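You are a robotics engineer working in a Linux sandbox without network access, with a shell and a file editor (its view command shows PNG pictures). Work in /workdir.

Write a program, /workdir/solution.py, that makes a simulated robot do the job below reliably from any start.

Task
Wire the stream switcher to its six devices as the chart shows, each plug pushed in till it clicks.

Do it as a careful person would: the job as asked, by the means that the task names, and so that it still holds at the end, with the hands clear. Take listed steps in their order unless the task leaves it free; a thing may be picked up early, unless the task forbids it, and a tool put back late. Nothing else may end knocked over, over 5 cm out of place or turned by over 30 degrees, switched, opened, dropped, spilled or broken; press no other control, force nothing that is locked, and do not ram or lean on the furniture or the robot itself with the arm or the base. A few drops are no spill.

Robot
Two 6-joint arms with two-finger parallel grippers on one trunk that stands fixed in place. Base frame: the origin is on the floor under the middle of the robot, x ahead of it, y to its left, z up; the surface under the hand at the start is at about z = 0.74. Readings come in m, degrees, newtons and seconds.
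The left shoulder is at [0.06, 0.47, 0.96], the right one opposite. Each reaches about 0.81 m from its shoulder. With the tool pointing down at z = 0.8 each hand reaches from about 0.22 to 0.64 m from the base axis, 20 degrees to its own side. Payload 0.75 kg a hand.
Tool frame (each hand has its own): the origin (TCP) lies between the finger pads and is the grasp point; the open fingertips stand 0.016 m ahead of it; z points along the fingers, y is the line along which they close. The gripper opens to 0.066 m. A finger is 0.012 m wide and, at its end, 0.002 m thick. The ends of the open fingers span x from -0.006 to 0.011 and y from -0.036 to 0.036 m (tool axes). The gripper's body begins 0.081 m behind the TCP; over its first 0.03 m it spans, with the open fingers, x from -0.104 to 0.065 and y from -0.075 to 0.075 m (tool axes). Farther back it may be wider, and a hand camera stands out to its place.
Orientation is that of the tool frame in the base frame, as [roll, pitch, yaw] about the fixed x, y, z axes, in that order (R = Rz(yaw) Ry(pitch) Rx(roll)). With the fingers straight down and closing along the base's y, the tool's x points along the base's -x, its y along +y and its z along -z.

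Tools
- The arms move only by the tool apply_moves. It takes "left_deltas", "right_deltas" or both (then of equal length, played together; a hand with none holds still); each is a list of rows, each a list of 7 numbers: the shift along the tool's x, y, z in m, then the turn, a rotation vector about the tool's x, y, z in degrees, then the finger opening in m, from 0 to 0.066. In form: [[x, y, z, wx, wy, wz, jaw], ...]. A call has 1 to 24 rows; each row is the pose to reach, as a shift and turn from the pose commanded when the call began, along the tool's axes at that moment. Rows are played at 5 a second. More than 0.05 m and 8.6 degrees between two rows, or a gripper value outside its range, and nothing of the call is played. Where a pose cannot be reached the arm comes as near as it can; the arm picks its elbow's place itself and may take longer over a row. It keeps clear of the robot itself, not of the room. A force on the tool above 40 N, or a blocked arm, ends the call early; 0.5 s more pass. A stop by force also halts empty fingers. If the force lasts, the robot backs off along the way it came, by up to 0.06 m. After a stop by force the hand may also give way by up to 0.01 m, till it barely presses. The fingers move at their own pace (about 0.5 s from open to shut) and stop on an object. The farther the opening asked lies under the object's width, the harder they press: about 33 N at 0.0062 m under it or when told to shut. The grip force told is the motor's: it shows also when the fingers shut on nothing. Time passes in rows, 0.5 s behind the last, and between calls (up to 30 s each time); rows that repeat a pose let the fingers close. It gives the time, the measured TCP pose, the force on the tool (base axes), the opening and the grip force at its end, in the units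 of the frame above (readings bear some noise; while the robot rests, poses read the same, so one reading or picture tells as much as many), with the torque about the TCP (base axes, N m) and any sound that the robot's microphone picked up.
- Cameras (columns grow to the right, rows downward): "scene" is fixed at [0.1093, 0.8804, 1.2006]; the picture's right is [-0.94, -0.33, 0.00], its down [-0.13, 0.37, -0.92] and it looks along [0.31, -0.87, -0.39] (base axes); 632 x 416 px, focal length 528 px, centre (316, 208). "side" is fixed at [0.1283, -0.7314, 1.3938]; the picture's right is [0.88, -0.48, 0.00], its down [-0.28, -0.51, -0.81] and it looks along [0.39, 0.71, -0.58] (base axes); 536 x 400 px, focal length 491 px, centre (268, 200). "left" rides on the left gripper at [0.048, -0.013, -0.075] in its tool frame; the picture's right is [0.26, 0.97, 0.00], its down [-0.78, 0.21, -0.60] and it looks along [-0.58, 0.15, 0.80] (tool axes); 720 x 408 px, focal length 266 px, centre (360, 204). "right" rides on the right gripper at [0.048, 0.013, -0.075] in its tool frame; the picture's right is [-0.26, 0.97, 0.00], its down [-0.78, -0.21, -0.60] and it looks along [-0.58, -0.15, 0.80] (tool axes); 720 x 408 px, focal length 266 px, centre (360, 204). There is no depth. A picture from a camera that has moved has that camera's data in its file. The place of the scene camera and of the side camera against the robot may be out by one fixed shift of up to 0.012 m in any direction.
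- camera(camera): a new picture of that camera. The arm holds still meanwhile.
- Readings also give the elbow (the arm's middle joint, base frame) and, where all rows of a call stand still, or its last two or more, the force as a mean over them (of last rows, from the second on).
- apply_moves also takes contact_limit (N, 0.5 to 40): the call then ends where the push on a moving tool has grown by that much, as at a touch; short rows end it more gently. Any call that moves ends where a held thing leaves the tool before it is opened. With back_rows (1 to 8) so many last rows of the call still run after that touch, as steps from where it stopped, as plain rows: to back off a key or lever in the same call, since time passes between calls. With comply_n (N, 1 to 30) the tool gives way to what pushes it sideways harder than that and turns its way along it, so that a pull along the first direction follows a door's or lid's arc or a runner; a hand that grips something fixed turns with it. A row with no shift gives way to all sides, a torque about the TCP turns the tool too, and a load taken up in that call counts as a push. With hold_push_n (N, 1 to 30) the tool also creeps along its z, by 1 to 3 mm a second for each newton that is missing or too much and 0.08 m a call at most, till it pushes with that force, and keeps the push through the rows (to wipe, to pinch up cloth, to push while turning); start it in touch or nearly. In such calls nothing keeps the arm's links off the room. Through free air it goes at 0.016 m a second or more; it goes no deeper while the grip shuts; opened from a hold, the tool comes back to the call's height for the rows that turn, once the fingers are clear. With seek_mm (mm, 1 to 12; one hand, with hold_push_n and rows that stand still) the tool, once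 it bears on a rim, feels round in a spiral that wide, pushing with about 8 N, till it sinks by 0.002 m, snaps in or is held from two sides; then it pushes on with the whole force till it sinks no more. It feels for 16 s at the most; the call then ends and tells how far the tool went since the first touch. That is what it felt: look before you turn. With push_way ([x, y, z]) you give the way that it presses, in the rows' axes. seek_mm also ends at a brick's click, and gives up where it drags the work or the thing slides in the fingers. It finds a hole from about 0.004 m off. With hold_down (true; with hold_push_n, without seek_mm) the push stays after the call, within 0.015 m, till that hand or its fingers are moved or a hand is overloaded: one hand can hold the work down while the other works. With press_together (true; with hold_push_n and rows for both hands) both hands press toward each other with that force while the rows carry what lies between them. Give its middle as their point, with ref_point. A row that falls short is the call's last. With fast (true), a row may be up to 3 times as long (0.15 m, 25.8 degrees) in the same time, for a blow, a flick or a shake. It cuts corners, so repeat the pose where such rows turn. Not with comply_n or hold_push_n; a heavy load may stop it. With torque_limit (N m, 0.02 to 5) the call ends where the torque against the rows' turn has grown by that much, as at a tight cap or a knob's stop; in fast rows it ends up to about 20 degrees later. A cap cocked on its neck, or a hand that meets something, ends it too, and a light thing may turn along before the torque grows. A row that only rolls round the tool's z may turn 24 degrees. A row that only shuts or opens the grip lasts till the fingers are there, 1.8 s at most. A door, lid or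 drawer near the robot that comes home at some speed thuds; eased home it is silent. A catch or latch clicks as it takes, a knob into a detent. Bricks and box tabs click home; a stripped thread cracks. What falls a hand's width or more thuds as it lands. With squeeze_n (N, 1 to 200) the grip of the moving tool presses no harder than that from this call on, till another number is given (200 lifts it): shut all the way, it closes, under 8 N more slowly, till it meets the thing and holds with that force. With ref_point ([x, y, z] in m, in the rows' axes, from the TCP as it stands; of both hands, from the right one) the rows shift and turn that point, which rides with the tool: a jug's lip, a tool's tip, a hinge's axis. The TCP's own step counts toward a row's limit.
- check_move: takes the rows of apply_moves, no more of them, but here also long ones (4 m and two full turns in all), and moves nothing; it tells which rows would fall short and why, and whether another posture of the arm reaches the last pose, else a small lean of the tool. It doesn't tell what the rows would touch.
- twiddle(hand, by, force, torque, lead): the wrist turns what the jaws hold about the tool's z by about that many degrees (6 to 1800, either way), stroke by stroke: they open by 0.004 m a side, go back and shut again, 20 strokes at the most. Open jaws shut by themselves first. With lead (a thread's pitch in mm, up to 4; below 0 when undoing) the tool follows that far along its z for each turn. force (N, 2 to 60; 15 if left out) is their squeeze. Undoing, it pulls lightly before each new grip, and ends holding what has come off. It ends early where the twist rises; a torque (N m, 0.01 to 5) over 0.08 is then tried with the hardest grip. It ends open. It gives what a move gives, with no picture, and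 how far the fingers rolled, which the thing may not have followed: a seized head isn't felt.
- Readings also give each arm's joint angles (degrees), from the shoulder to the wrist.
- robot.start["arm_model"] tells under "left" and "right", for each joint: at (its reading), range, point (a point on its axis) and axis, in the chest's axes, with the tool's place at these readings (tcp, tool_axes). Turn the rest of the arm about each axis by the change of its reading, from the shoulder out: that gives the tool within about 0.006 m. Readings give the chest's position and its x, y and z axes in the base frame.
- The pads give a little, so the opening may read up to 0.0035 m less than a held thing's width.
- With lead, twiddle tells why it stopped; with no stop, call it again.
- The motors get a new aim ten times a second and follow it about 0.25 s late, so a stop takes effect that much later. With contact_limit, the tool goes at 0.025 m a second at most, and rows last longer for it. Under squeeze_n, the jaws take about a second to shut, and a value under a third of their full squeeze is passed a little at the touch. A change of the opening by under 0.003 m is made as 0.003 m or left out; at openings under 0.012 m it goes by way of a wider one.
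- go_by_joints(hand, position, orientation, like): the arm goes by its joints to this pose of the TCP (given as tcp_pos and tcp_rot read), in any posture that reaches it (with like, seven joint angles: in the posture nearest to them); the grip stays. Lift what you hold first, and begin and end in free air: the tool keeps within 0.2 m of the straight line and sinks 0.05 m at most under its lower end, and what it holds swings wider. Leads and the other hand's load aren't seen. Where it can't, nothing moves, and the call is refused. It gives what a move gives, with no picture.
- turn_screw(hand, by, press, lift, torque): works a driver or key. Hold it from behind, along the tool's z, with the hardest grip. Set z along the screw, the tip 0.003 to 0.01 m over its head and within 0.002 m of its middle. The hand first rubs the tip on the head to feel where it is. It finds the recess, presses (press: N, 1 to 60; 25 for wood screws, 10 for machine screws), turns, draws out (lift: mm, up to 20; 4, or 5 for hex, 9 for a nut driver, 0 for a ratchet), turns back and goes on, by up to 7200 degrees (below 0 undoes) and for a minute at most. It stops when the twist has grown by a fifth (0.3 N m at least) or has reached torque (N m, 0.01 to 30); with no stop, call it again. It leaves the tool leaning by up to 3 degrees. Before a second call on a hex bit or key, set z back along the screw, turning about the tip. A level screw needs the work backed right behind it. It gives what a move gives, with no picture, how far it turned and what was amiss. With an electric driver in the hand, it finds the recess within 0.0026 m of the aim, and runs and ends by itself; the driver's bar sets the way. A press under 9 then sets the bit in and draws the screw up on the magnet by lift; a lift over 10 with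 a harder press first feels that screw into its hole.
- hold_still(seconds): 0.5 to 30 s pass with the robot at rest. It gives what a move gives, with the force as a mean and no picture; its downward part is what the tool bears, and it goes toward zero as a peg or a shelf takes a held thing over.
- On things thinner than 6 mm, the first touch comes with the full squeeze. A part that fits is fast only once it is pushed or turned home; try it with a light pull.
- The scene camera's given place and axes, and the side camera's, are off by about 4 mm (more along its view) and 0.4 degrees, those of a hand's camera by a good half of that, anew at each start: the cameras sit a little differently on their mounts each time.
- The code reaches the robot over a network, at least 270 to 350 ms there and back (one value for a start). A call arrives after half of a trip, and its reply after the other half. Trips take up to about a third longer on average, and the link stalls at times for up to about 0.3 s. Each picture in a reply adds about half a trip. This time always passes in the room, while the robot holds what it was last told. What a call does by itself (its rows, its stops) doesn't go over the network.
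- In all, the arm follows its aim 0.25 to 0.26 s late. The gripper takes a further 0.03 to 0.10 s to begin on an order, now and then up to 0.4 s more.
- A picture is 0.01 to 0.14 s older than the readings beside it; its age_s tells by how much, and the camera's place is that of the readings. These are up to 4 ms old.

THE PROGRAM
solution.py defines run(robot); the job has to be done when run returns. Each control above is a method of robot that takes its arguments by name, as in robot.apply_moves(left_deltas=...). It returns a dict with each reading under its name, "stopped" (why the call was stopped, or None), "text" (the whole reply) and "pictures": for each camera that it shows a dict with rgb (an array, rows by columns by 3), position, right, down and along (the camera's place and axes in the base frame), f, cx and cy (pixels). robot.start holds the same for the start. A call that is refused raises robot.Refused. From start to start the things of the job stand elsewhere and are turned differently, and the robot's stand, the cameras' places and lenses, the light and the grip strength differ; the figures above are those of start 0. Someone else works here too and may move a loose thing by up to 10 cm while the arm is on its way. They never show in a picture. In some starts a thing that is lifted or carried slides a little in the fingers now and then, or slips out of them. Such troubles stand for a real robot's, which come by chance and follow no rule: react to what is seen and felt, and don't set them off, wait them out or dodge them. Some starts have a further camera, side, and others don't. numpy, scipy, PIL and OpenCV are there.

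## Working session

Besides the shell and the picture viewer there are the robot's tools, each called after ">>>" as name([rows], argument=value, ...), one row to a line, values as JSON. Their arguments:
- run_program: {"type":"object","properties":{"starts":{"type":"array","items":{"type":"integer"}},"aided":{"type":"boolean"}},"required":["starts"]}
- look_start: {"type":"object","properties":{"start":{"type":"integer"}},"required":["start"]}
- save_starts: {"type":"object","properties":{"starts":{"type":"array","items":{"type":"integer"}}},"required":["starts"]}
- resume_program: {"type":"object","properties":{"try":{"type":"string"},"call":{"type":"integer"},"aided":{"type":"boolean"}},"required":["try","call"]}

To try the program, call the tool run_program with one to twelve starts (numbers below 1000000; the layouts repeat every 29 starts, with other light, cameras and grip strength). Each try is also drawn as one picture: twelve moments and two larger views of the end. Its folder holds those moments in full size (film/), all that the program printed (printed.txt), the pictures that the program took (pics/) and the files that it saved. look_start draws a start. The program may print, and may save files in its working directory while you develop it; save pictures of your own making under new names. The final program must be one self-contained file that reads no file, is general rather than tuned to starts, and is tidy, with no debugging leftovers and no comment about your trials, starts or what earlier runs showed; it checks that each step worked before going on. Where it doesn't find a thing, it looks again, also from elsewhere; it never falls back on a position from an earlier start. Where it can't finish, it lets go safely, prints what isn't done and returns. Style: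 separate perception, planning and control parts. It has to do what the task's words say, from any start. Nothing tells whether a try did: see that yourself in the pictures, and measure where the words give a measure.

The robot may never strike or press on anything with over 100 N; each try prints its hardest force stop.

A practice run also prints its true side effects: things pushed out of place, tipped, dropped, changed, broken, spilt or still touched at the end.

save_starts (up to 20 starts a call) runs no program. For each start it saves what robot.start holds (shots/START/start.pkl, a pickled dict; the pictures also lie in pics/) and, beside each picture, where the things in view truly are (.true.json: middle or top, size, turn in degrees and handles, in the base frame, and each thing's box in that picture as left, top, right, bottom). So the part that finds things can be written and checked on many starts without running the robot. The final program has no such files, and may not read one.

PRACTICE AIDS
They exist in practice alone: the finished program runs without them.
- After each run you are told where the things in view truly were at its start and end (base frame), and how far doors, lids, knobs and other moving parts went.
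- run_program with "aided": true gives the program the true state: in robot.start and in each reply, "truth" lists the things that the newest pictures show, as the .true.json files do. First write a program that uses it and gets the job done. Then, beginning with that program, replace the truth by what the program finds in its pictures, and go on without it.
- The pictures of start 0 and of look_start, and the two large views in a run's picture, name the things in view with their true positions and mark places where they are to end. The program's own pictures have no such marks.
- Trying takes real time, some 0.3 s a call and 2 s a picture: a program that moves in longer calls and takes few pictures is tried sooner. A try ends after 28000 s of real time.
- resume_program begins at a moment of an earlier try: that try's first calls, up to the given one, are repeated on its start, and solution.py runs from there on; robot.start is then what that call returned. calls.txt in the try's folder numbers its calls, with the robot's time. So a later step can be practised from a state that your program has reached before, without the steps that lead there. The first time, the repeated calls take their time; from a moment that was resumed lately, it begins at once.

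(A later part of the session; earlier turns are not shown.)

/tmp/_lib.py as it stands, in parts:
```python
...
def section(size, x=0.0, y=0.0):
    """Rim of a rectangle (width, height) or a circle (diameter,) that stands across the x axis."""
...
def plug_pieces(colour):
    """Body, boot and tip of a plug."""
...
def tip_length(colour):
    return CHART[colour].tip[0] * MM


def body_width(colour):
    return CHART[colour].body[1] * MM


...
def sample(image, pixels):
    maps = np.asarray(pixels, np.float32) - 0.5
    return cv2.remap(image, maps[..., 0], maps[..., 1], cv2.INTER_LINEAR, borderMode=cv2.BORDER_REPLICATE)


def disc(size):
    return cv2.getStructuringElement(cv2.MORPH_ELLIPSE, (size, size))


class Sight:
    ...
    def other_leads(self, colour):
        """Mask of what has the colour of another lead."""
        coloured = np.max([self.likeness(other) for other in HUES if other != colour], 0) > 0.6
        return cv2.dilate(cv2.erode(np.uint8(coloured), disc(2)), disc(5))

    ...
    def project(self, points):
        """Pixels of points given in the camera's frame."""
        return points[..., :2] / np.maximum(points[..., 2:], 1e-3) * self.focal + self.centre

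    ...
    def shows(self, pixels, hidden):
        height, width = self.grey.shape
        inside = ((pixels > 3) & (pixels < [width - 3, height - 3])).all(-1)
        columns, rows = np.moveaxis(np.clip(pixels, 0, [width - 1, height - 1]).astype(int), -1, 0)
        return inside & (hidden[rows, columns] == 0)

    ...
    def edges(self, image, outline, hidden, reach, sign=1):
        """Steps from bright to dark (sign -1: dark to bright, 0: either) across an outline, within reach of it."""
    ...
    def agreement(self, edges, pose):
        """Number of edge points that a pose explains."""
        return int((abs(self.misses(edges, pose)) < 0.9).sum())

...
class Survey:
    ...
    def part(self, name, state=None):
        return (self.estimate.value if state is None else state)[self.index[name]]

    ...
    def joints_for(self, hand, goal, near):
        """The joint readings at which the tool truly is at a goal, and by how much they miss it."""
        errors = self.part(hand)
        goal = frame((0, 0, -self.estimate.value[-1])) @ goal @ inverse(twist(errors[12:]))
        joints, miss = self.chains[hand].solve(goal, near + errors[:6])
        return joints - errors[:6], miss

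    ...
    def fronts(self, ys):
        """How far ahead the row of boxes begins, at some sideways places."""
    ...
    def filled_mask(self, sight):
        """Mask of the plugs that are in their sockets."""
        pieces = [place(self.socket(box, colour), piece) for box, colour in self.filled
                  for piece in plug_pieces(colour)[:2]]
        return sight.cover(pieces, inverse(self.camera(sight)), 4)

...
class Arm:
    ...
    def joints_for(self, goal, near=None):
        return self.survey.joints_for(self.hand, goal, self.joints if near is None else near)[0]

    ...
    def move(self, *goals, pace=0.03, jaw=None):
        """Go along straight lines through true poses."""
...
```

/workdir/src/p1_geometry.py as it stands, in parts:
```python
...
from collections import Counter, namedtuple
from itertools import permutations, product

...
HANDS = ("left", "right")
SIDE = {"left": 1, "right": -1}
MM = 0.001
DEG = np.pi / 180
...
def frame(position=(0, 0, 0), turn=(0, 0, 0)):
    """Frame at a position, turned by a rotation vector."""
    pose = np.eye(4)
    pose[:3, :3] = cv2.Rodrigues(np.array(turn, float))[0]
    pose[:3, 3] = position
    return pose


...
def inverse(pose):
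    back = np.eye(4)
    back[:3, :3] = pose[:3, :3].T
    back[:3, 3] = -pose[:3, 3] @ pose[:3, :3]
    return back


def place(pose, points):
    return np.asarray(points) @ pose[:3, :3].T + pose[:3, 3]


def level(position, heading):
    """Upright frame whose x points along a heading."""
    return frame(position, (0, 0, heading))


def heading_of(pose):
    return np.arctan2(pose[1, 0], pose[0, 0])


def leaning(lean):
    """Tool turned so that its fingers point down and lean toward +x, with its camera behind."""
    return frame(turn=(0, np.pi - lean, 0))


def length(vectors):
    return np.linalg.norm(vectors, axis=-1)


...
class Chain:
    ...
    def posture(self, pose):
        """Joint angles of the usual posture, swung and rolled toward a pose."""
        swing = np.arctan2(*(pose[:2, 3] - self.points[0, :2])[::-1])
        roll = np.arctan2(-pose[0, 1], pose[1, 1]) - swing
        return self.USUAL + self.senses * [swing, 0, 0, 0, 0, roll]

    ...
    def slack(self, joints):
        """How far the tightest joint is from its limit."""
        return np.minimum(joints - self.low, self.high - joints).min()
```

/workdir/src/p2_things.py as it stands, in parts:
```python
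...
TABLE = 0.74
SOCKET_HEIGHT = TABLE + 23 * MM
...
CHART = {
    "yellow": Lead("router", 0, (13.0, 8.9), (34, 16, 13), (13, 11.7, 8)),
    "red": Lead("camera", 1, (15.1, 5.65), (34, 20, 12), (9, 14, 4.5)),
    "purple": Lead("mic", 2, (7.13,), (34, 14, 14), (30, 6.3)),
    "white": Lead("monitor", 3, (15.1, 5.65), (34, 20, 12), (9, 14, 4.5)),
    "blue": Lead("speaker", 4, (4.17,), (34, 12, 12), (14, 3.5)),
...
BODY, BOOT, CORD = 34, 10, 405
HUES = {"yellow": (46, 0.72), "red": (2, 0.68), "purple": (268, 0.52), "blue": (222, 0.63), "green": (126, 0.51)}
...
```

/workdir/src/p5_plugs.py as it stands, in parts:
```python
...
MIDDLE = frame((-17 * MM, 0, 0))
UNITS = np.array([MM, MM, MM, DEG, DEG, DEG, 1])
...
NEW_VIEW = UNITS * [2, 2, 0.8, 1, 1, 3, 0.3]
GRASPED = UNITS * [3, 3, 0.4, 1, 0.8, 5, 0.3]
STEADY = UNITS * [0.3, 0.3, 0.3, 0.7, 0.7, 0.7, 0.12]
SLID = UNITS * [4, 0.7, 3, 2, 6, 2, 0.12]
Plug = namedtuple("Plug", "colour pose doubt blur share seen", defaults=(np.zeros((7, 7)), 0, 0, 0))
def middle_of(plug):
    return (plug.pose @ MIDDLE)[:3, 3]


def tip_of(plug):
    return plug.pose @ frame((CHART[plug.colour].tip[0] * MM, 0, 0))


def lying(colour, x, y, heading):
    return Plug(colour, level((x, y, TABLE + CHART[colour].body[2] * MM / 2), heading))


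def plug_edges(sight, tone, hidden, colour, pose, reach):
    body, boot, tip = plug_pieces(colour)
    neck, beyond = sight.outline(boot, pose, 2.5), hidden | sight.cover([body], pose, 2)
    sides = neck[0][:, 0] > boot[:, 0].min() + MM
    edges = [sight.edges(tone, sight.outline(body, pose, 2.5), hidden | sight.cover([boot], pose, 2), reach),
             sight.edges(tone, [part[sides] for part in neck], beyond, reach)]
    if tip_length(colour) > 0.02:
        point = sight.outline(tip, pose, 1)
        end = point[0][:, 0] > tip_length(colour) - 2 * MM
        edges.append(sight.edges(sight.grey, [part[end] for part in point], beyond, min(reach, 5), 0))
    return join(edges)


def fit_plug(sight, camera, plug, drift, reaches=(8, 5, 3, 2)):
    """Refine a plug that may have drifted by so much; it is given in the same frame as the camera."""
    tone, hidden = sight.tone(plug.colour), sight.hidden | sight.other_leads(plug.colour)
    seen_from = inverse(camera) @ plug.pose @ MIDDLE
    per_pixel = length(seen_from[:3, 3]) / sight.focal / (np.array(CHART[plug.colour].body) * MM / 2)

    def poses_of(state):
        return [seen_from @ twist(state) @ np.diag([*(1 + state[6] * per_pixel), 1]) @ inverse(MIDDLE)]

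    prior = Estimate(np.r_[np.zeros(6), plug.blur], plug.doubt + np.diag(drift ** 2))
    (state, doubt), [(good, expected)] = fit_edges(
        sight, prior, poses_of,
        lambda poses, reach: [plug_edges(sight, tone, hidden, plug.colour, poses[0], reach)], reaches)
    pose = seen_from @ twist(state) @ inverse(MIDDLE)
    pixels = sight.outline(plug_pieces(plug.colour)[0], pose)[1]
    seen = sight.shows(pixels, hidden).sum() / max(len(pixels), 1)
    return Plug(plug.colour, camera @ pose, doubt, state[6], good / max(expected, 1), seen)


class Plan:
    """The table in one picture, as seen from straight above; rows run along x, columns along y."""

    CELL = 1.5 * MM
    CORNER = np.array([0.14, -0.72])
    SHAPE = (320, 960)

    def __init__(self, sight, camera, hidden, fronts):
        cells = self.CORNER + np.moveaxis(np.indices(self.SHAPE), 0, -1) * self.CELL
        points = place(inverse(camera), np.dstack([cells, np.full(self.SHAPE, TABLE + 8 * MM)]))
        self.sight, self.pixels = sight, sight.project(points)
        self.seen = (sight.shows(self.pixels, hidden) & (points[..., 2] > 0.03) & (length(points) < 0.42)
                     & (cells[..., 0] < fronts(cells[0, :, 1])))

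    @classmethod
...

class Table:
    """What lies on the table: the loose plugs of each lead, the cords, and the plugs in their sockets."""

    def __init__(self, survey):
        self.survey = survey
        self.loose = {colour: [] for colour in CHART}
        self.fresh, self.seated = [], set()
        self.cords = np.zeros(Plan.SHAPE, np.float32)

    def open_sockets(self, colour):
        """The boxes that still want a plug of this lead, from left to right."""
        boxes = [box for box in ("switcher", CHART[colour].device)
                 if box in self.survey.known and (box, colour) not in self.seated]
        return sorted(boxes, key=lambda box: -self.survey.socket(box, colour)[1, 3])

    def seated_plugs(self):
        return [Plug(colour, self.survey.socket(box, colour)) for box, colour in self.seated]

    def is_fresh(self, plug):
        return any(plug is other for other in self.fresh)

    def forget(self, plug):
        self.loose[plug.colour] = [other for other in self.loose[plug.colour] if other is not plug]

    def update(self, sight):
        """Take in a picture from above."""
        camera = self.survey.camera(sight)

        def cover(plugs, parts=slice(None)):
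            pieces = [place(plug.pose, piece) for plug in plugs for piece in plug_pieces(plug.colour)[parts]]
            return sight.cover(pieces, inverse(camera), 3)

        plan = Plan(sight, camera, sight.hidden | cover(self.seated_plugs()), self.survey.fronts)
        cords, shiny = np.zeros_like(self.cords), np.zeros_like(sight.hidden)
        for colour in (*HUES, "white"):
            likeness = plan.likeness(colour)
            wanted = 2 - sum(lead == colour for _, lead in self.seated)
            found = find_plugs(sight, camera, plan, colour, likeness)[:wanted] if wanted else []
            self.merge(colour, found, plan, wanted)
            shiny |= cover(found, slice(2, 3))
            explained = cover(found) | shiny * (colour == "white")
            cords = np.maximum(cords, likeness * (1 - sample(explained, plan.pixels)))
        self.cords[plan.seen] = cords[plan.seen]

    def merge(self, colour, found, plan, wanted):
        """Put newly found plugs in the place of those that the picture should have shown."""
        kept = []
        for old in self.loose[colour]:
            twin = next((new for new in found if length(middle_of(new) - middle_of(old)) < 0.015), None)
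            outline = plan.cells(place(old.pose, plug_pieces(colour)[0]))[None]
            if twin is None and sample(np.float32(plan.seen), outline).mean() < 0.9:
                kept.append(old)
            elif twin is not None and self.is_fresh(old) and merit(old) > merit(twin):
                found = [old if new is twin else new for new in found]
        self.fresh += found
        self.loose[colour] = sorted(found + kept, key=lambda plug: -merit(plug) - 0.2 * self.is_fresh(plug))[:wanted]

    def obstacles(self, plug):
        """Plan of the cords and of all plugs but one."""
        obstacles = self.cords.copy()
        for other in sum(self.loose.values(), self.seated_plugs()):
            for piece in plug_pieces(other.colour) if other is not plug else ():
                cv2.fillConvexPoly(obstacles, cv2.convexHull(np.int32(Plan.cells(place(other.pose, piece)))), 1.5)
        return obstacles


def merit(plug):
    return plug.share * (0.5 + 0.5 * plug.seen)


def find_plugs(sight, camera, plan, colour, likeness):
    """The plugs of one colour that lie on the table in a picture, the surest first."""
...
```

```bash
cd /workdir && sed -n '/== #50 /,/== #124 /p' runs/014_start0/dbg.txt | cut -c1-170 | head -130
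```

```text
== #50 ('switcher', 'blue') b(496,-301,-8) z746 s1.00 right lean31 back18 gap7 pull0 None
  #51 t70 ra [ 452.3 -295.2  813.5] F[1.0, -0.2, 3.2] w25.8  
  look 52 {'mon': 1.0, 'spe': 1.0}  
    fit8 [ 495.2 -300.6  745.9][-0.3  1.1 -7.8] s1.00 seen1.00 b0.05 from [ 495.8 -300.5  745.7][-0.2  1.4 -7.7]
  #53 t72 ra [ 464.5 -294.2  777.3] F[-5.7, -3.1, 3.1] w25.8  
  look 54 {'mon': 0.98, 'spe': 1.0}  
    fit8 [ 494.9 -300.5  746.1][ 0.1  1.4 -7.9] s1.00 seen1.00 b0.00 from [ 495.2 -300.6  745.9][-0.3  1.1 -7.8]
  #55 t74 ra [ 468.2 -295.8  773. ] F[-6.5, -2.5, 5.3] w25.8  
  #56 t75 ra [ 476.  -298.1  760.1] F[-4.7, -3.1, 5.0] w25.8  
  #57 t76 ra [ 476.6 -297.   760. ] F[-6.7, -3.4, 2.4] w10.9  
  look 58 {'mon': 1.0, 'spe': 1.0}  
    fit10 [-9.1  0.  22.2][179.9 -31.2 179.6] s1.00 seen0.54 b0.01 from [-8.3 -0.6 21.7][179.7 -31.1 179.8]
  #59 t79 ra [ 477.6 -295.6  811.7] F[2.1, 0.3, -4.8] w10.9  
  #60 t83 ra [491.7 -30.1 810.1] F[-7.6, -11.3, 1.6] w10.9  
  look 61 {'swi': 1.0, 'mon': 1.0, 'spe': 0.98}  held [-9.5 -0.  22.1][-179.5  -31.2  179.5] s0.94 b0.01
  #62 t84 ra [492.6 -40.7 793.9] F[9.2, 12.7, -5.2] w10.9  
  look 63 {'swi': 1.0} [552.6  30.2  -1.1] held [-9.4 -0.1 22.3][179.6 -31.3 179.7] s0.97 b-0.14
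  #64 t88 ra [513.7 -30.8 778. ] F[-9.4, -12.7, 2.8] w10.9  
  look 65 {'swi': 1.0} [552.5  30.3  -1.3] held [-9.4 -0.2 22.2][179.4 -31.1 179.9] s1.00 b-0.12
  #66 t91 ra [513.5 -31.3 776.4] F[-10.0, -12.0, 2.9] w10.9  
   lined h0 [-4.2  0.5 -0.7][ 0.2  0.1 -0. ]
  #67 t92 ra [517.9 -31.1 777.7] F[-12.4, -13.3, 2.7] w10.9  
  look 68 {'swi': 1.0} [552.5  30.1  -1.3] held [-9.4 -0.2 22.2][179.7 -31.2 179.8] s1.00 b-0.07
    push 0 ff[0. 0. 0.] fc[2. 1. 0.] [0.2 1.1 0.5][0.3 0.3 0.2]  u0.0
  #69 t94 ra [518.  -31.1 777.7] F[-12.8, -14.6, 4.0] w10.9  
    push 1 ff[0. 0. 0.] fc[ 3.  3. -1.] [0.4 1.1 0.4][0.2 0.4 0.2]  u0.2
  #70 t95 ra [518.2 -31.3 777.9] F[-7.2, -5.2, 3.3] w10.9  
    push 2 ff[2. 0. 0.] fc[-3. -7. -0.] [0.6 0.9 0.6][0.1 0.3 0.3]  u0.4
  #71 t97 ra [521.1 -32.7 778. ] F[-3.2, 1.8, 0.9] w10.9  
  look 72 {'swi': 1.0} [552.5  30.   -1.3] held [-9.3 -0.2 22.2][179.7 -31.4 179.9] s1.00 b-0.04
    push 3 ff[4. 0. 0.] fc[ -6. -14.   2.] [ 3.5 -0.4  0.6][0.2 0.2 0.2]  u0.0
  #73 t98 ra [521.8 -32.4 777.7] F[-17.0, -15.9, 5.0] w10.9  
    push 4 ff[ 4.  2. -0.] fc[ 7.  4. -2.] [ 4.3 -0.1  0.5][0.3 0.3 0.1] in u0.8
  #74 t100 ra [524.7 -32.8 777.7] F[-10.3, -4.6, 0.2] w10.9  
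    push 5 ff[ 6. -0.  0.] fc[ 0. -7.  3.] [ 7.2 -0.3  0.5][0.5 0.1 0.2] in u3.7
  #75 t101 ra [525.7 -32.6 777.8] F[-12.4, -8.4, 3.1] w10.9  
    push 6 ff[ 6.  2. -1.] fc[ 2. -4. -0.] [ 8.1 -0.2  0.6][0.3 0.2 0.1] in u4.6
  #76 t102 ra [525.8 -32.6 777.8] F[-16.0, -12.0, 3.3] w10.9  
    push 7 ff[ 6.  2. -0.] fc[ 6.  0. -0.] [ 8.2 -0.2  0.6][0.3 0.2 0.1] in u4.7
  #77 t103 ra [526.2 -33.  777.8] F[-19.7, -14.9, 4.3] w10.9  
    push 8 ff[ 8.  2. -0.] fc[10.  3. -1.] [ 8.7 -0.4  0.5][0.2 0.4 0.4] in u5.2
  #78 t104 ra [526.9 -33.1 777.9] F[-22.7, -15.9, 2.2] w10.9  
    push 9 ff[10.  1. -0.] fc[13.  4.  1.] [ 9.4 -0.6  0.6][0.2 0.4 0.3] in u5.9
  #79 t106 ra [527.3 -33.4 777.9] F[-24.3, -13.3, 2.3] w10.9  
  look 80 {'swi': 1.0} [552.6  29.5  -1.2] held [-9.3 -0.2 22.2][ 179.8  -31.3 -180. ] s1.00 b-0.00
    push 10 ff[12. -1. -0.] fc[14.  2.  1.] [ 9.3 -0.4  0.5][0.3 0.3 0.1] in u0.0
  #81 t108 ra [531.6 -33.5 777.5] F[-14.5, 0.8, -0.6] w10.9  ['heard: snap']
  #82 t110 ra [531.5 -32.6 777.6] F[-0.2, 1.2, -0.1] w10.9  
  #83 t111 ra [532.9 -32.4 778.7] F[3.2, 5.9, -1.8] w23.8  
  #84 t112 ra [517.2 -39.2 805.1] F[10.8, 11.9, -5.3] w23.8  
  #85 t114 ra [516.  -39.3 884.3] F[0.4, -0.3, -4.1] w65.6  
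  map y(502,319,-3) y(497,251,-2) r(481,-67,-2) r(484,3,-2) p(492,367,15) p(472,436,16) w(473,189,3) w(463,101,3) b(486,-370,-9) g(520,-194,-5) g(526,-124,-6) | y>ro4.1 y
  #86 t116 rg [ 418.  -366.   900.4] F[7.8, 3.8, -1.2] w65.6  
  look 87 {'spe': 1.0, 'pow': 1.0}  
  map y(502,319,-3) y(497,251,-2) r(481,-67,-2) r(484,3,-2) p(492,367,15) p(472,436,16) w(473,189,3) w(463,101,3) b(467,-326,-64)* g(520,-194,-5) g(526,-124,-6) | y>ro4.1
== #87 ('speaker', 'blue') b(467,-326,-64) z745 s1.00 right lean31 back18 gap7 pull0 None
  #88 t120 ra [ 447.9 -287.8  812.9] F[-5.8, -4.6, 2.6] w25.6  
  look 89 {'spe': 1.0}  
    fit8 [ 466.  -326.7  745.4][ -2.1   0.4 -63.8] s1.00 seen1.00 b-0.14 from [ 466.5 -326.3  745.7][ -0.9  -0.8 -63.9]
  #90 t122 ra [ 452.  -298.7  775.5] F[1.6, 1.0, 3.6] w25.6  
  look 91 {'spe': 1.0}  
    fit8 [ 465.7 -327.   745.3][ -2.8   0.3 -63.9] s1.00 seen1.00 b-0.13 from [ 466.  -326.7  745.4][ -2.1   0.4 -63.8]
  #92 t124 ra [ 456.7 -310.1  758.9] F[1.7, 1.7, 2.5] w25.6  
  #93 t125 ra [ 456.3 -310.5  758. ] F[0.3, 1.7, 2.6] w10.9  
  look 94 {'spe': 1.0}  
    fit10 [-9.4 -0.6 20.1][ 178.7  -30.9 -178.3] s0.91 seen0.49 b-0.19 from [-9.8  1.4 20.5][-179.9  -31.4 -179.8]
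  #95 t128 ra [ 456.7 -310.2  805.7] F[1.2, 0.7, -4.5] w10.9  
  #96 t131 ra [ 501.  -283.8  803.4] F[6.8, 4.2, -5.5] w10.9  
  look 97 {'mon': 0.99, 'spe': 1.0, 'pow': 1.0}  held [-9.3 -0.6 20. ][ 179.3  -30.7 -178.8] s0.94 b-0.08
  #98 t133 ra [ 503.4 -294.9  794.5] F[0.9, 2.7, 3.1] w10.9  
  look 99 {'spe': 1.0} [ 560.5 -285.2   -1.4] held [-9.3 -0.5 20. ][ 179.2  -30.6 -178.8] s1.00 b-0.09
  #100 t136 ra [ 525.  -283.6  775. ] F[-7.5, -2.5, 3.4] w10.9  
  look 101 {'spe': 1.0} [ 560.6 -285.2   -1.4] held [-9.4 -0.6 19.8][ 178.6  -30.2 -178.8] s0.97 b-0.18
   lined h0 [-3.4  0.6 -0.2][-0.2 -0.4  0.1]
  #102 t139 ra [ 529.8 -284.   775.9] F[-9.1, -2.8, 4.3] w10.9  
  look 103 {'spe': 1.0} [ 560.6 -285.2   -1.5] held [-9.3 -0.5 19.9][ 179.1  -30.4 -179. ] s0.97 b-0.07
    push 0 ff[0. 0. 0.] fc[ 2.  0. -1.] [1.2 0.5 0.3][0.4 0.5 0.2]  u0.0
  #104 t140 ra [ 530.2 -284.1  775.9] F[-13.9, -5.3, 7.9] w10.9  
    push 1 ff[0. 0. 0.] fc[ 6.  3. -4.] [1.6 0.3 0.2][0.4 0.6 0. ]  u0.4
  #105 t141 ra [ 532.3 -284.8  776.1] F[-8.6, -2.8, 4.0] w10.9  
  look 106 {'spe': 1.0} [ 560.9 -285.2   -1.5] held [-9.4 -0.5 19.9][ 179.   -30.4 -179. ] s1.00 b-0.11
    push 2 ff[2. 0. 0.] fc[ 1.  0. -1.] [ 3.5 -0.4  0.6][0.2 0.2 0.1]  u0.0
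  #107 t143 ra [ 533.5 -284.4  776. ] F[-13.1, -4.8, 4.8] w10.9  
    push 3 ff[2. 0. 0.] fc[ 6.  2. -1.] [ 4.6 -0.2  0.4][ 0.1  0.5 -0.3] in u1.2
  #108 t144 ra [ 535.  -284.6  776.4] F[-10.2, -2.5, 3.3] w10.9  
    push 4 ff[2. 0. 0.] fc[3. 0. 0.] [ 6.1 -0.4  0.8][ 0.1  0.5 -0.3] in u2.7
  #109 t145 ra [ 536.4 -284.6  776.2] F[-12.5, -4.8, 4.9] w10.9  
    push 5 ff[2. 0. 0.] fc[ 5.  2. -2.] [ 7.5 -0.3  0.5][ 0.2  0.5 -0.3] in u4.1
  #110 t146 ra [ 537.5 -284.4  776.1] F[-16.8, -5.7, 7.1] w10.9  
    push 6 ff[2. 0. 0.] fc[ 9.  3. -4.] [ 8.5 -0.1  0.4][ 0.1  0.6 -0.3] in u5.1
  #111 t147 ra [ 537.9 -284.4  776. ] F[-16.9, -6.5, 8.6] w10.9  
    push 7 ff[2. 0. 0.] fc[ 9.  4. -5.] [ 9.  -0.1  0.2][ 0.1  0.7 -0.4] in u5.6
  #112 t148 ra [ 538.9 -284.7  775.9] F[-11.7, -2.3, 5.7] w10.9  
  look 113 {'spe': 1.0} [ 561.3 -285.3   -1.3] held [-9.4 -0.4 19.8][ 179.6  -30.2 -179.2] s1.00 b-0.06
    push 8 ff[4. 0. 0.] fc[ 4. -0. -2.] [ 9.5 -0.3  0.7][ 0.5  0.3 -0.5] in u0.0
  #114 t150 ra [ 538.8 -284.6  776.1] F[-14.4, -4.9, 5.4] w10.9  
    push 9 ff[4. 0. 0.] fc[ 7.  3. -2.] [ 9.5 -0.2  0.6][ 0.3  0.3 -0.4] in u0.0
  #115 t151 ra [ 538.9 -284.8  776.2] F[-14.8, -1.0, 5.2] w10.9  
    push 10 ff[ 6. -1.  1.] fc[ 7. -1. -2.] [ 9.6 -0.4  0.7][ 0.1  0.4 -0.5] in u0.1
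  #116 t152 ra [ 539.1 -284.7  776.3] F[-18.1, -3.3, 3.1] w10.9  
    push 11 ff[ 8. -0.  1.] fc[11.  1.  0.] [ 9.7 -0.4  0.7][ 0.3  0.5 -0.6] in u0.3
  #117 t153 ra [ 540.5 -285.   776.8] F[-15.4, -1.7, 1.5] w10.9  
    push 12 ff[10. -1.  1.] fc[ 8. -1.  2.] [11.2 -0.4  1.3][ 0.1  0.3 -0.2] in u1.7
  #118 t154 ra [ 542.4 -285.2  777.6] F[-16.4, -3.2, 0.5] w10.9  ['heard: snap']
  #119 t155 ra [ 542.9 -284.7  777.5] F[-1.3, 0.1, -0.5] w10.9  
  #120 t157 ra [ 543.2 -283.8  777.9] F[-0.5, 1.0, -1.6] w23.8  
  #121 t158 ra [ 527.2 -288.5  809.8] F[7.3, 3.4, -5.5] w23.8  
  #122 t160 ra [ 522.1 -287.3  883.8] F[-0.7, -1.3, -3.7] w65.9  
  map y(502,319,-3) y(497,251,-2) r(481,-67,-2) r(484,3,-2) p(492,367,15) p(472,436,16) w(473,189,3) w(463,101,3) g(520,-194,-5) g(526,-124,-6) | y>ro4.1 y>sw2.1 r>ca6.1 
  #123 t162 rg [ 430.1 -197.6  901.8] F[-8.0, -5.6, 0.0] w65.9  
  look 124 {'mon': 1.0, 'spe': 1.0}  
  map y(502,319,-3) y(497,251,-2) r(483,3,-2)* r(480,-67,-2)* p(492,367,15) p(472,436,16) w(473,189,3) w(463,101,3) g(520,-194,-5)* g(526,-124,-6) | y>ro4.1 y>sw2.1 r>ca6
== #124 ('power', 'green') g(520,-194,-5) z746 s1.00 right lean22 back18 gap7 pull0 None
```

```bash
cd /workdir && cat dev/x2.py; cat runs/009_start0/printed.txt | cut -c1-400 | tail -20;  grep -il "first touch" runs/*/*.txt
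```

```text
def run(robot):
    rig = Rig(robot); S = rig.survey; h = 'left'; a = rig.arms[h]
    next(survey_all(rig, [h])); plugs = see_plugs(rig, h)
    for c, box, lean, sel in (('yellow', 'switcher', 28, min), ('purple', 'mic', 25, min)):
        p = sel([p for p in plugs if p.colour == c], key=lambda p: p.pose[1, 3])
        pick(rig, h, p, lean * DEG); line_up(rig, h, box)
        way = a.held.pose[:3, 0].tolist()
        a.play([a.aim] * 3, hold_push_n=25, seek_mm=4, push_way=way); dbg(' rel', rel(rig, h, box), fmt(S.box(box)))
        S.estimate = S.loosened(box, [0.01, 0.003, 0.03]); check(rig, h, 'pushed'); dbg(' rel', rel(rig, h, box), fmt(S.box(box)))
        robot.camera(camera='scene')
        q = a.joints; a.play([a.aim] * 2); dbg('still', np.degrees(a.joints - q).round(1))
        a.held = None; a.grip(CHART[c].body[1] * MM + 0.01); a.look()
        a.play(between(a.aim, raised(a.aim, 0.06), 0.02)); a.look()
        a.anchor(raised(a.pose, 0.02))
runs/009_start0/dbg.txt
runs/009_start17/dbg.txt
```

```bash
cd /workdir && grep -i -h -B1 -A3 "first touch" runs/009_start0/dbg.txt runs/009_start17/dbg.txt | cut -c1-520
```

```text
 rel [-5.  -1.5  0.4] [0.  0.3 0.1]
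  #47 t67.3 l [536.7 155.1 769.5] F[-3.3, 2.2, 1.6] w0.0147 stopped in row 3 (left hand): the force on the tool passed its limit at 40 N (the readings are from after the stop); the commanded pose is now the measured one ['the left tool went since the first touch: [0.0019, -0.0015, 0.0016]', 'stops so far: 1, the hardest at 40 N', 'stopped in row 3 (left hand): the force on the tool passed its limit at 40 N (the readings are from after the stop); the commanded pose is now the measured one']
 rel [-0.4 -5.6 -8.2] [ 0.3  5.1 -2.3] [571.  55. 763.] [0.  0.  1.3]
pushed 48 moved in hand [-0.8  0.2 -1.2] [-0.8  3.4  0.8] 1.0 0.56 {'swi': 1.0, 'cam': 0.99, 'mic': 1.0}
 rel [ -1.8  -5.3 -10.1] [-0.4  8.5 -1.3] [571.   55.2 763. ] [0.  0.  1.2]
--
 rel [-6.1 -0.9 -1.1] [-0.2  0.1  0. ]
  #81 t105.7 l [551.9 244.8 774.8] F[-1.8, 1.7, 4.0] w0.0128 stopped in row 3 (left hand): the force on the tool passed its limit at 40 N (the readings are from after the stop); the commanded pose is now the measured one ['the left tool went since the first touch: [0.0207, 0.0014, -0.0005]', 'stops so far: 2, the hardest at 40 N', 'stopped in row 3 (left hand): the force on the tool passed its limit at 40 N (the readings are from after the stop); the commanded pose is now the measured one']
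 rel [31.4  1.9 -0.9] [0.7 1.4 0.4] [569.3 244.6 763. ] [0.  0.  4.2]
pushed 82 moved in hand [-0.1 -0.1  0.5] [ 0.2 -0.7 -0.5] 0.86 0.53 {'swi': 0.99, 'cam': 0.98, 'mic': 0.23}
 rel [31.4  1.1  0. ] [ 0.9  0.7 -0.1] [569.1 244.7 763. ] [0.  0.  4.2]
--
 rel [-3.2  0.4  1.7] [-0.1 -0.9 -0.6]
  #47 t60.7 l [523.9 138.  782. ] F[4.4, -3.0, 0.6] w0.0149 stopped in row 3 (left hand): it sank and bears again, or is held from two sides; the commanded pose is now the measured one ['the left tool went since the first touch: [0.0169, -0.0023, -0.0037]', 'stopped in row 3 (left hand): it sank and bears again, or is held from two sides; the commanded pose is now the measured one']
 rel [15.6 -7.6  2.5] [ 0.6  1.8 -1.6] [544.3  41.1 763. ] [0.  0.  4.5]
pushed 48 moved in hand [ 0.  -0.   1.6] [-0.6 -7.  -0.2] 1.0 0.61 {'swi': 0.13, 'cam': 0.99}
 rel [15.7 -8.1  5.8] [ 0.1 -5.2 -1.8] [544.2  41.4 763. ] [0.  0.  4.5]
--
 rel [-6.6  0.6 -0.3] [-0.7  0.6 -0.1]
  #79 t113.4 l [523.7 229.6 773.8] F[-16.6, 0.0, 0.8] w0.0128  ['the left tool went since the first touch: [0.0055, -0.0013, 0.0036]']
 rel [ 4.1 -4.5 -7.1] [ 1.6  6.7 -1.1] [567.3 233.7 763. ] [0.  0.  0.4]
pushed 80 moved in hand [-3.8 -0.4  0.1] [-0.8  0.3 -0.8] 0.94 0.56 {'swi': 0.19, 'rou': 1.0, 'cam': 0.97, 'mic': 1.0}
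 rel [ 0.  -4.7 -6.6] [ 0.7  7.  -1.7] [567.3 233.2 763. ] [0.  0.  0.2]
```

```bash
cd /workdir && python3 - <<'E'
s=open('src/p5_plugs.py').read()
def rep(a,b):
    global s
    assert s.count(a)==1,(s.count(a),a)
    s=s.replace(a,b)
rep('''GRASPED = UNITS * [3, 3, 0.4, 1, 0.8, 5, 0.3]
STEADY''','''GRASPED_FLAT = UNITS * [3, 0.6, 0.4, 1.2, 0.8, 1.5, 0.3]
GRASPED = UNITS * [3, 0.6, 1.5, 1.2, 4, 1.5, 0.3]
IN_SOCKET = UNITS * [4, 1, 0.5, 1, 1, 2, 0.3]
STEADY''')
rep('''    return plug.pose @ frame((CHART[plug.colour].tip[0] * MM, 0, 0))
''','''    return plug.pose @ frame((tip_length(plug.colour), 0, 0))


def shifted(plug, pose):
    """A plug carried over into another frame."""
    return plug._replace(pose=pose @ plug.pose)
''')
rep('''def plug_edges(sight''','''def flattened(plug):
    return lying(plug.colour, *plug.pose[:2, 3], heading_of(plug.pose))


def squared(plug):
    """A plug in the tool's frame, set square between the pads."""
    (x, _, z), axis = middle_of(plug), plug.pose[:3, 0]
    return Plug(plug.colour, frame((x, 0, z)) @ inverse(leaning(np.arctan2(axis[2], -axis[0]))) @ inverse(MIDDLE))


def plug_edges(sight''')
rep('''def fit_plug(sight, camera, plug, drift, reaches=(8, 5, 3, 2)):''','''def fit_plug(sight, camera, plug, drift, reaches=(8, 5, 3, 2), pitch=0.0):''')
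rep('''        lambda poses, reach: [plug_edges(sight, tone, hidden, plug.colour, poses[0], reach)], reaches)
''','''        lambda poses, reach: [plug_edges(sight, tone, hidden, plug.colour, poses[0], reach)], reaches,
        prior.value + [0, 0, 0, 0, pitch, 0, 0])
''')
rep('''class Plan:
''','''def preferred(plugs):
    """The best of some fits; a later one has to be clearly better than an earlier one."""
    return max(zip(plugs, 0.04 * (np.arange(len(plugs)) == 0)), key=lambda entry: entry[0].share + entry[1])[0]


def fit_grasped(sight, mount, tool, plug):
    """A plug just taken, in the tool's frame; it may have lain flat or with one end up."""
    reaches, seen = (10, 6, 4, 3, 2), squared(shifted(plug, inverse(tool)))
    fits = [fit_plug(sight, mount, seen, GRASPED, reaches, pitch * DEG) for pitch in (0, 6, -6)]
    if middle_of(plug)[2] - middle_of(flattened(plug))[2] < 2 * MM and abs(plug.pose[2, 0]) < 3 * DEG:
        fits.insert(0, fit_plug(sight, mount, squared(shifted(flattened(plug), inverse(tool))), GRASPED_FLAT, reaches))
    return preferred(fits)


def fit_held(sight, mount, grasped):
    """The held plug as it was grasped, unless the picture shows that it has slid; also tells whether it has."""
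    steady = fit_plug(sight, mount, grasped, STEADY, (4, 3, 2))
    if steady.share > 0.8 * grasped.share and length(middle_of(steady) - middle_of(grasped)) < 0.7 * MM:
        return steady, False
    fits = [fit_plug(sight, mount, grasped, SLID, reaches, pitch * DEG)
            for reaches, pitch in (((7, 4, 3, 2), 0), ((9, 5, 3, 2), 7), ((9, 5, 3, 2), -7), ((22, 14, 8, 4, 3, 2), 0))]
    return preferred(fits + [steady]), True


def lies_over(sight, mount, plug):
    """Whether another lead lies across a held plug."""
    body, _, tip = (sight.cover([piece], inverse(mount) @ plug.pose, 0) for piece in plug_pieces(plug.colour))
    body, tip = cv2.erode(body, disc(9)), cv2.erode(tip, disc(3))
    foreign = body & (sight.likeness(plug.colour) < 0.2) | tip & cv2.erode(sight.other_leads(plug.colour), disc(5))
    foreign = cv2.morphologyEx(np.uint8(foreign & ~sight.hidden & 1), cv2.MORPH_OPEN, disc(5))
    return foreign.sum() > 90


def seat_of(survey, sight, box, colour):
    """The plug in a socket as a picture shows it, or None; and whether the socket is seen to be open."""
    camera, socket = survey.camera(sight), survey.socket(box, colour)
    fits = [fit_plug(sight, camera, Plug(colour, socket @ frame((-gap, 0, 0))), IN_SOCKET, (5, 3, 2))
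            for gap in np.arange(0, tip_length(colour), 4 * MM)]
    plug = max(fits, key=merit)
    pose = inverse(camera) @ socket
    hole = sight.edges(sight.grey, sight.outline(section(CHART[colour].socket, -0.3), pose, 1.5), sight.hidden, 2, -1)
    found = plug.share > 0.7 and plug.seen > 0.5
    return plug if found else None, not found and sight.agreement(hole, pose) > max(0.75 * hole.expected, 5)


class Plan:
''')
rep('''    def __init__(self, sight, camera, hidden, fronts):
        cells = self.CORNER + np.moveaxis(np.indices(self.SHAPE), 0, -1) * self.CELL
        points = place(inverse(camera), np.dstack([cells, np.full(self.SHAPE, TABLE + 8 * MM)]))
        self.sight, self.pixels = sight, sight.project(points)
        self.seen = (sight.shows(self.pixels, hidden) & (points[..., 2] > 0.03) & (length(points) < 0.42)
                     & (cells[..., 0] < fronts(cells[0, :, 1])))
''','''    def __init__(self, sight, camera, hidden, fronts, hanging=False):
        """With hanging, the plan rises toward the boxes as the cords of plugged-in leads do."""
        cells = self.CORNER + np.moveaxis(np.indices(self.SHAPE), 0, -1) * self.CELL
        before = fronts(cells[0, :, 1]) - cells[..., 0]
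        heights = np.interp(before, (0.05, 0.13), (SOCKET_HEIGHT if hanging else TABLE + 8 * MM, TABLE + 8 * MM))
        points = place(inverse(camera), np.dstack([cells, heights]))
        self.sight, self.pixels = sight, sight.project(points)
        self.seen = sight.shows(self.pixels, hidden) & (points[..., 2] > 0.03) & (length(points) < 0.42) & (before > 0)
''')
a=s.index('class Table:'); b=s.index('    def merge(')
s=s[:a]+'''class Table:
    """What lies on the table: the loose plugs of each lead and the cords."""

    def __init__(self, survey):
        self.survey = survey
        self.loose = {colour: [] for colour in CHART}
        self.fresh = []
        self.cords = {colour: np.zeros(Plan.SHAPE, np.float32) for colour in CHART}

    def plugs(self):
        return sum(self.loose.values(), [])

    def open_sockets(self, colour):
        """The boxes that still want a plug of this lead, from left to right."""
        boxes = [box for box in ("switcher", CHART[colour].device)
                 if box in self.survey.known and (box, colour) not in self.survey.filled]
        return sorted(boxes, key=lambda box: -self.survey.socket(box, colour)[1, 3])

    def wanted(self, colour):
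        """How many plugs of a lead are in no socket."""
        return 2 - sum(lead == colour for _, lead in self.survey.filled)

    def is_fresh(self, plug):
        return any(plug is other for other in self.fresh)

    def forget(self, plug):
        self.loose[plug.colour] = [other for other in self.loose[plug.colour] if other is not plug]

    def update(self, sight):
        """Take in a picture from above."""
        camera, hidden = self.survey.camera(sight), sight.hidden | self.survey.filled_mask(sight)

        def cover(plugs, parts=slice(None)):
            pieces = [place(plug.pose, piece) for plug in plugs for piece in plug_pieces(plug.colour)[parts]]
            return sight.cover(pieces, inverse(camera), 3)

        flat, hanging = (Plan(sight, camera, hidden, self.survey.fronts, hangs) for hangs in (False, True))
        tips = np.zeros_like(hidden)
        for colour in (*HUES, "white"):
            wanted = self.wanted(colour)
            plan = flat if wanted else hanging
            likeness = plan.likeness(colour)
            found = find_plugs(sight, camera, plan, colour, likeness)[:wanted] if wanted else []
            self.merge(colour, found, plan, wanted)
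            tips |= cover(found, slice(2, 3))
            explained = cover(found) | tips * (colour == "white")
            self.cords[colour][plan.seen] = (likeness * (1 - sample(explained, plan.pixels)))[plan.seen]

'''+s[b:]
a=s.index('    def obstacles('); b=s.index('def merit(')
s=s[:a]+'''    def obstacles(self, plug, own_cord=True):
        """Plan of the cords and of all plugs but one; those in sockets stand high and count as wider."""
        obstacles = np.max([cords for colour, cords in self.cords.items() if own_cord or colour != plug.colour], 0)
        pieces = [place(other.pose, piece) for other in self.plugs() if other is not plug
                  for piece in plug_pieces(other.colour)]
        for box, colour in self.survey.filled:
            outline = np.vstack([section((CHART[colour].body[1] + 12, 0), x) for x in (0, -BODY - 4)])
            pieces.append(place(self.survey.socket(box, colour), np.vstack([outline, section((12, 0), -BODY - 3 * BOOT)])))
        for piece in pieces:
            cv2.fillConvexPoly(obstacles, cv2.convexHull(np.int32(Plan.cells(piece))), 1.5)
        return obstacles


'''+s[b:]
open('src/p5_plugs.py','w').write(s)
E
cat > src/p6_planning.py <<'E'


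# ---------------------------------------------------------------- planning: grips

Grip = namedtuple("Grip", "hand lean back")

PINCH = MM * np.array([3.5, 0, 11])
FINGER_END = MM * np.array([8.4, 0, 16.5])
HAND_BODY = np.array(list(product(np.linspace(-0.104, 0.065, 8), (-0.075, 0, 0.075), (-0.081,))))
FINGER_FRONTS = MM * np.array([(x, side * y, z) for x, y, z in ((-2.5, 15, 17), (-11, 23, -3), (-20, 30, -23))
                               for side in (1, -1)])
LEANS = np.arange(10, 47, 3) * DEG
BEST_LEAN = 31 * DEG
# Distances from a plug's front at which it can be held, with what each costs. By its boot it can only be dragged.
BACKS = {18 * MM: 0, 24 * MM: 0.7, 12 * MM: 1, 28 * MM: 2}
BY_BOOT = (BODY + BOOT - 1) * MM
GRIPS = [Grip(*grip) for grip in product(HANDS, LEANS, BACKS)]
CARRY_HEIGHT = TABLE + 55 * MM


def tool_at(x, y, z, lean=0.0, heading=0.0):
    return level((x, y, z), heading) @ leaning(lean)


def grip_pose(colour, grip):
    """The tool in the frame of a plug that it holds, with its fingers ending just over the plug's underside."""
    turn = leaning(grip.lean)
    height = -CHART[colour].body[2] * MM / 2 + 1.5 * MM - place(turn, FINGER_END)[2]
    return frame((-grip.back - place(turn, PINCH)[0], 0, height)) @ turn


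def hover_pose(pose, distance):
    return pose @ frame((0, 0, -distance))


def reach_margin(survey, hand, pose):
    """How far the joints are from their limits and the wrist from lying straight; below 0 if out of reach."""
    chain = survey.chains[hand]
    joints, miss = survey.joints_for(hand, pose, chain.posture(pose))
    if miss > 0.5 * MM or abs(joints[5]) > 155 * DEG:
        return -1.0
    return min(chain.slack(joints), joints[4] - 9 * DEG)


def is_clear(survey, pose):
    """Whether the hand stays over the table, the plugged-in leads and the boxes, and its fingers before the boxes."""
    body, fingers = place(pose, HAND_BODY), place(pose, FINGER_FRONTS)
    behind = body[:, 0] - survey.fronts(body[:, 1])
    heights = np.select([behind > 0.025, behind > -0.008, behind > -0.06], [0.13, 0.058, 0.035], 0.015)
    return (body[:, 2] > TABLE + heights).all() and (fingers[:, 0] < survey.fronts(fingers[:, 1]) - 2 * MM).all()


def pose_cost(survey, hand, pose):
    margin = reach_margin(survey, hand, pose) if is_clear(survey, pose) else -1
    return np.inf if margin < 0 else 3 * max(0, 1 - margin / (6 * DEG)) ** 2


def grip_cost(grip):
    return BACKS.get(grip.back, 0) + ((grip.lean - BEST_LEAN) / (14 * DEG)) ** 2


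def pick_cost(survey, plug, grip):
    pose = flattened(plug).pose @ grip_pose(plug.colour, grip)
    cost = pose_cost(survey, grip.hand, pose)
    return cost if np.isinf(cost) else max(cost, pose_cost(survey, grip.hand, hover_pose(pose, 0.05)))


def finite(costs):
    return {key: cost for key, cost in costs.items() if np.isfinite(cost)}


def plugging_costs(survey, box, colour):
    """The grips with which a plug can be pushed home in a box that may yet slide back, with their costs."""
    costs = {}
    for grip in GRIPS:
        home, before, behind = (survey.socket(box, colour) @ frame((x, 0, 0)) @ grip_pose(colour, grip)
                                for x in (0, -0.05, 0.015))
        cost = pose_cost(survey, grip.hand, home)
        if np.isfinite(cost):
            costs[grip] = (cost + grip_cost(grip) + pose_cost(survey, grip.hand, before)
                           + 2 * np.clip(1 - reach_margin(survey, grip.hand, behind) / (3 * DEG), 0, 3))
    return finite(costs)


def taken(obstacles, plug, along, across):
    """What the plan of obstacles holds on a grid in a plug's frame."""
    grid = np.dstack([*np.meshgrid(along, across), np.zeros((len(across), len(along)))])
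    return sample(obstacles, Plan.cells(place(flattened(plug).pose, grid)))


def finger_room(obstacles, plug, back):
    """The cost of what lies in the fingers' way, and the best gap to leave beside the plug."""
    half, along = body_width(plug.colour) / 2, np.arange(-12, 7) * MM - back
    options = []
    for gap, cost in ((7 * MM, 0), (4 * MM, 0.3), (2 * MM, 1)):
        strip = half + np.arange(1.5 * MM, gap + 3.5 * MM, MM)
        options.append((cost + taken(obstacles, plug, along, np.r_[strip, -strip]).sum() / 12, gap))
    return min(options)


def pull_distance(obstacles, plug, back):
    """How far a plug has to be drawn back to come out from under the cords that cross it."""
    along = np.arange(-back, tip_length(plug.colour), MM)
    crossed = taken(obstacles, plug, along, np.arange(-3, 4) * MM).mean(0) > 0.4
    return along[-1] - along[crossed][0] + 5 * MM if crossed.sum() > 2 else 0.0


def view_over(survey, hand, x, y, height=0.17):
    """A pose in reach from which the hand's camera looks down on a place."""
    x = np.clip(x - 0.05, 0.26, survey.part("switcher")[0] - 0.12)
    while reach_margin(survey, hand, tool_at(x, y, TABLE + height)) < 3 * DEG and SIDE[hand] * y < 0.3:
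        x, y = x - 0.004, y + SIDE[hand] * 0.01
    return tool_at(x, y, TABLE + height)


# ---------------------------------------------------------------- planning: where the leads go

# A plug is taken with a grip, with a gap beside it, drawn back by a pull and brought to a box or a spot.
# With neither, it is only dragged.
Step = namedtuple("Step", "plug grip gap pull box spot")


def cord_path(survey, colour):
    """Points (x, y) along which a lead will lie once both its plugs are in."""
    sockets = [survey.socket(box, colour) for box in ("switcher", CHART[colour].device)]
    first, second = (place(socket, np.outer(np.linspace(0, -BODY - BOOT, 6), (MM, 0, 0)))[:, :2] for socket in sockets)
    chord, share = second[-1] - first[-1], np.linspace(0, 1, 50)[:, None]
    depth = np.sqrt(3 / 16 * max((CORD * MM) ** 2 - chord @ chord, 0))
    return np.vstack([first, first[-1] + share * chord - 4 * share * (1 - share) * [depth, 0], second])


def is_within(path, plug):
    return path[:, 1].min() < middle_of(plug)[1] < path[:, 1].max()


def is_endangered(path, plug, margin=0.0):
    """Whether a lead that comes to lie along a path would cover a plug or sweep over it."""
    points = place(plug.pose, np.outer(np.linspace(-BODY * MM, tip_length(plug.colour), 6), (1, 0, 0)))[:, :2]
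    if length(points[:, None] - path).min() < body_width(plug.colour) / 2 + 0.014 + margin:
        return True
    bow = path[6:-6][np.argsort(path[6:-6, 1])]
    return is_within(path, plug) and points[0, 0] < np.interp(points[0, 1], bow[:, 1], bow[:, 0])


def lead_order(table, colours):
    """The order of some leads in which the fewest loose plugs get under cords, least of all taut ones."""
    harm = {}
    for first, later in permutations(colours, 2):
        path = cord_path(table.survey, first)
        tautness = np.ptp(path[:, 1]) / (CORD * MM)
        harm[first, later] = sum(is_endangered(path, plug) + is_within(path, plug) * (0.2 + 4 * tautness ** 4)
                                 for plug in table.loose[later]) + 10 * (table.wanted(later) < table.wanted(first))
    return min(permutations(colours), key=lambda order: sum(harm[pair] for pair in combinations(order, 2)))


def moves_of(table, colour):
    """A lead's loose plugs with their boxes, in the best order: short ways first, and none past the other plug."""
    plugs = sorted(table.loose[colour], key=lambda plug: -middle_of(plug)[1])

    def cost(move):
        start, end = middle_of(move[0])[1], table.survey.socket(move[1], colour)[1, 3]
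        return abs(end - start) + any((middle_of(plug)[1] - start) * (end - middle_of(plug)[1]) > 0 for plug in plugs)

    return sorted(zip(plugs, table.open_sockets(colour)), key=cost)


class Handling:
    """Works out how one loose plug can be taken, and where it can be laid down."""

    def __init__(self, table, plug, failed=()):
        """Grips like those that failed before are avoided."""
        self.table, self.survey, self.plug, self.failed = table, table.survey, plug, failed
        self.obstacles = table.obstacles(plug)
        self.rooms = {back: finger_room(self.obstacles, plug, back) for back in (*BACKS, BY_BOOT)}
        self.picks = self.costs(GRIPS)

    def costs(self, grips):
        return finite({grip: pick_cost(self.survey, self.plug, grip) + self.rooms[grip.back][0]
                       + sum(0.9 for old in self.failed if old.back == grip.back and abs(old.lean - grip.lean) < 4 * DEG)
                       for grip in grips})

    def step(self, grip, box=None, spot=None):
        return Step(self.plug, grip, self.rooms[grip.back][1], pull_distance(self.obstacles, self.plug, grip.back), box, spot)

    def drag(self):
        """Drawing the plug back by its boot, if that is much easier than taking it by its body."""
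        drags = self.costs(Grip(hand, lean, BY_BOOT) for hand, lean in product(HANDS, LEANS))
        grip = min(drags, key=lambda grip: drags[grip] + grip_cost(grip) / 4, default=None)
        if grip is None or drags[grip] + 5 > min(self.picks.values(), default=np.inf):
            return None
        return self.step(grip)._replace(pull=0.05)

    def to_socket(self, box):
        """The next step toward a socket: straight there, or to a spot where a better grip can take over."""
        pushes = plugging_costs(self.survey, box, self.plug.colour)
        drag = self.drag()
        if drag or not self.picks or not pushes:
            return drag
        direct = {grip: self.picks[grip] + pushes[grip] for grip in self.picks if grip in pushes}
        grip = min(direct, key=direct.get, default=None)
        if grip is None or direct[grip] > min(self.picks.values()) + min(pushes.values()) + 4:
            ends = middle_of(self.plug)[1], self.survey.socket(box, self.plug.colour)[1, 3]
            spots = free_spots(self.table, self.plug, min(ends) - 0.05, max(ends) + 0.05, (0.05, 0.07, 0.09, 0.11, 0.13))
            relay = self.to_spot(spots, sorted(pushes, key=pushes.get)[:2])
            if relay:
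                return relay
        return grip and self.step(grip, box)

    def aside(self, paths):
        """The step to a spot near by that is safe from the first of some paths, and if possible from all."""
        y = middle_of(self.plug)[1]
        others = np.array([middle_of(other)[1] for other in self.table.plugs() if other is not self.plug])
        spots = [(cost + sum(is_endangered(path, spot) for path in paths)
                  + 1.5 * ((others - y) * (spot.pose[1, 3] - others) > 0).sum(), spot)
                 for cost, spot in free_spots(self.table, self.plug, y - 0.084, y + 0.085, (0.015, 0.03, 0.045, 0.06))
                 if not is_endangered(paths[0], spot, 5 * MM)]
        return self.to_spot([spot for spot in spots if spot[0] < 4],
                            [Grip(hand, lean * DEG, 18 * MM) for hand, lean in product(HANDS, (31, 40))])

    def to_spot(self, spots, takers):
        """The step to the cheapest of some spots at which one of some grips can take the plug on."""
        firsts = sorted(self.picks, key=lambda grip: self.picks[grip] + grip_cost(grip) / 2)
        firsts = [grip for k, grip in enumerate(firsts) if all(grip[:2] != other[:2] for other in firsts[:k])]
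        for _, spot in sorted(spots, key=lambda entry: entry[0]):
            if any(pick_cost(self.survey, shifted(spot, frame((0, -0.015 * SIDE[grip.hand], 0))), grip) < 1 for grip in takers):
                for grip in firsts:
                    if pick_cost(self.survey, spot, grip) < 2:
                        return self.step(grip, spot=spot)
        return None


def free_spots(table, plug, low, high, distances):
    """Spots between two sideways places, with the tip some distances before the boxes, each with its cost."""
    obstacles, spots = table.obstacles(plug, own_cord=False), []
    along = np.arange(-(BODY + BOOT) * MM, tip_length(plug.colour), 2 * MM)
    for y, distance in product(np.arange(low, high, 0.012), distances):
        spot = lying(plug.colour, table.survey.fronts(y + np.array([-0.03, 0, 0.03])).min() - tip_length(plug.colour) - distance, y, 0)
        load = taken(obstacles, spot, along, np.arange(-24, 25, 2) * MM).mean()
        spots.append((30 * load + 5 * abs(y - middle_of(plug)[1]) + 8 * abs(distance - np.median(distances)), spot))
    return spots
E
sed -i 's/from itertools import permutations, product/from itertools import combinations, permutations, product/' src/p1_geometry.py
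```

```text
(no output)
```

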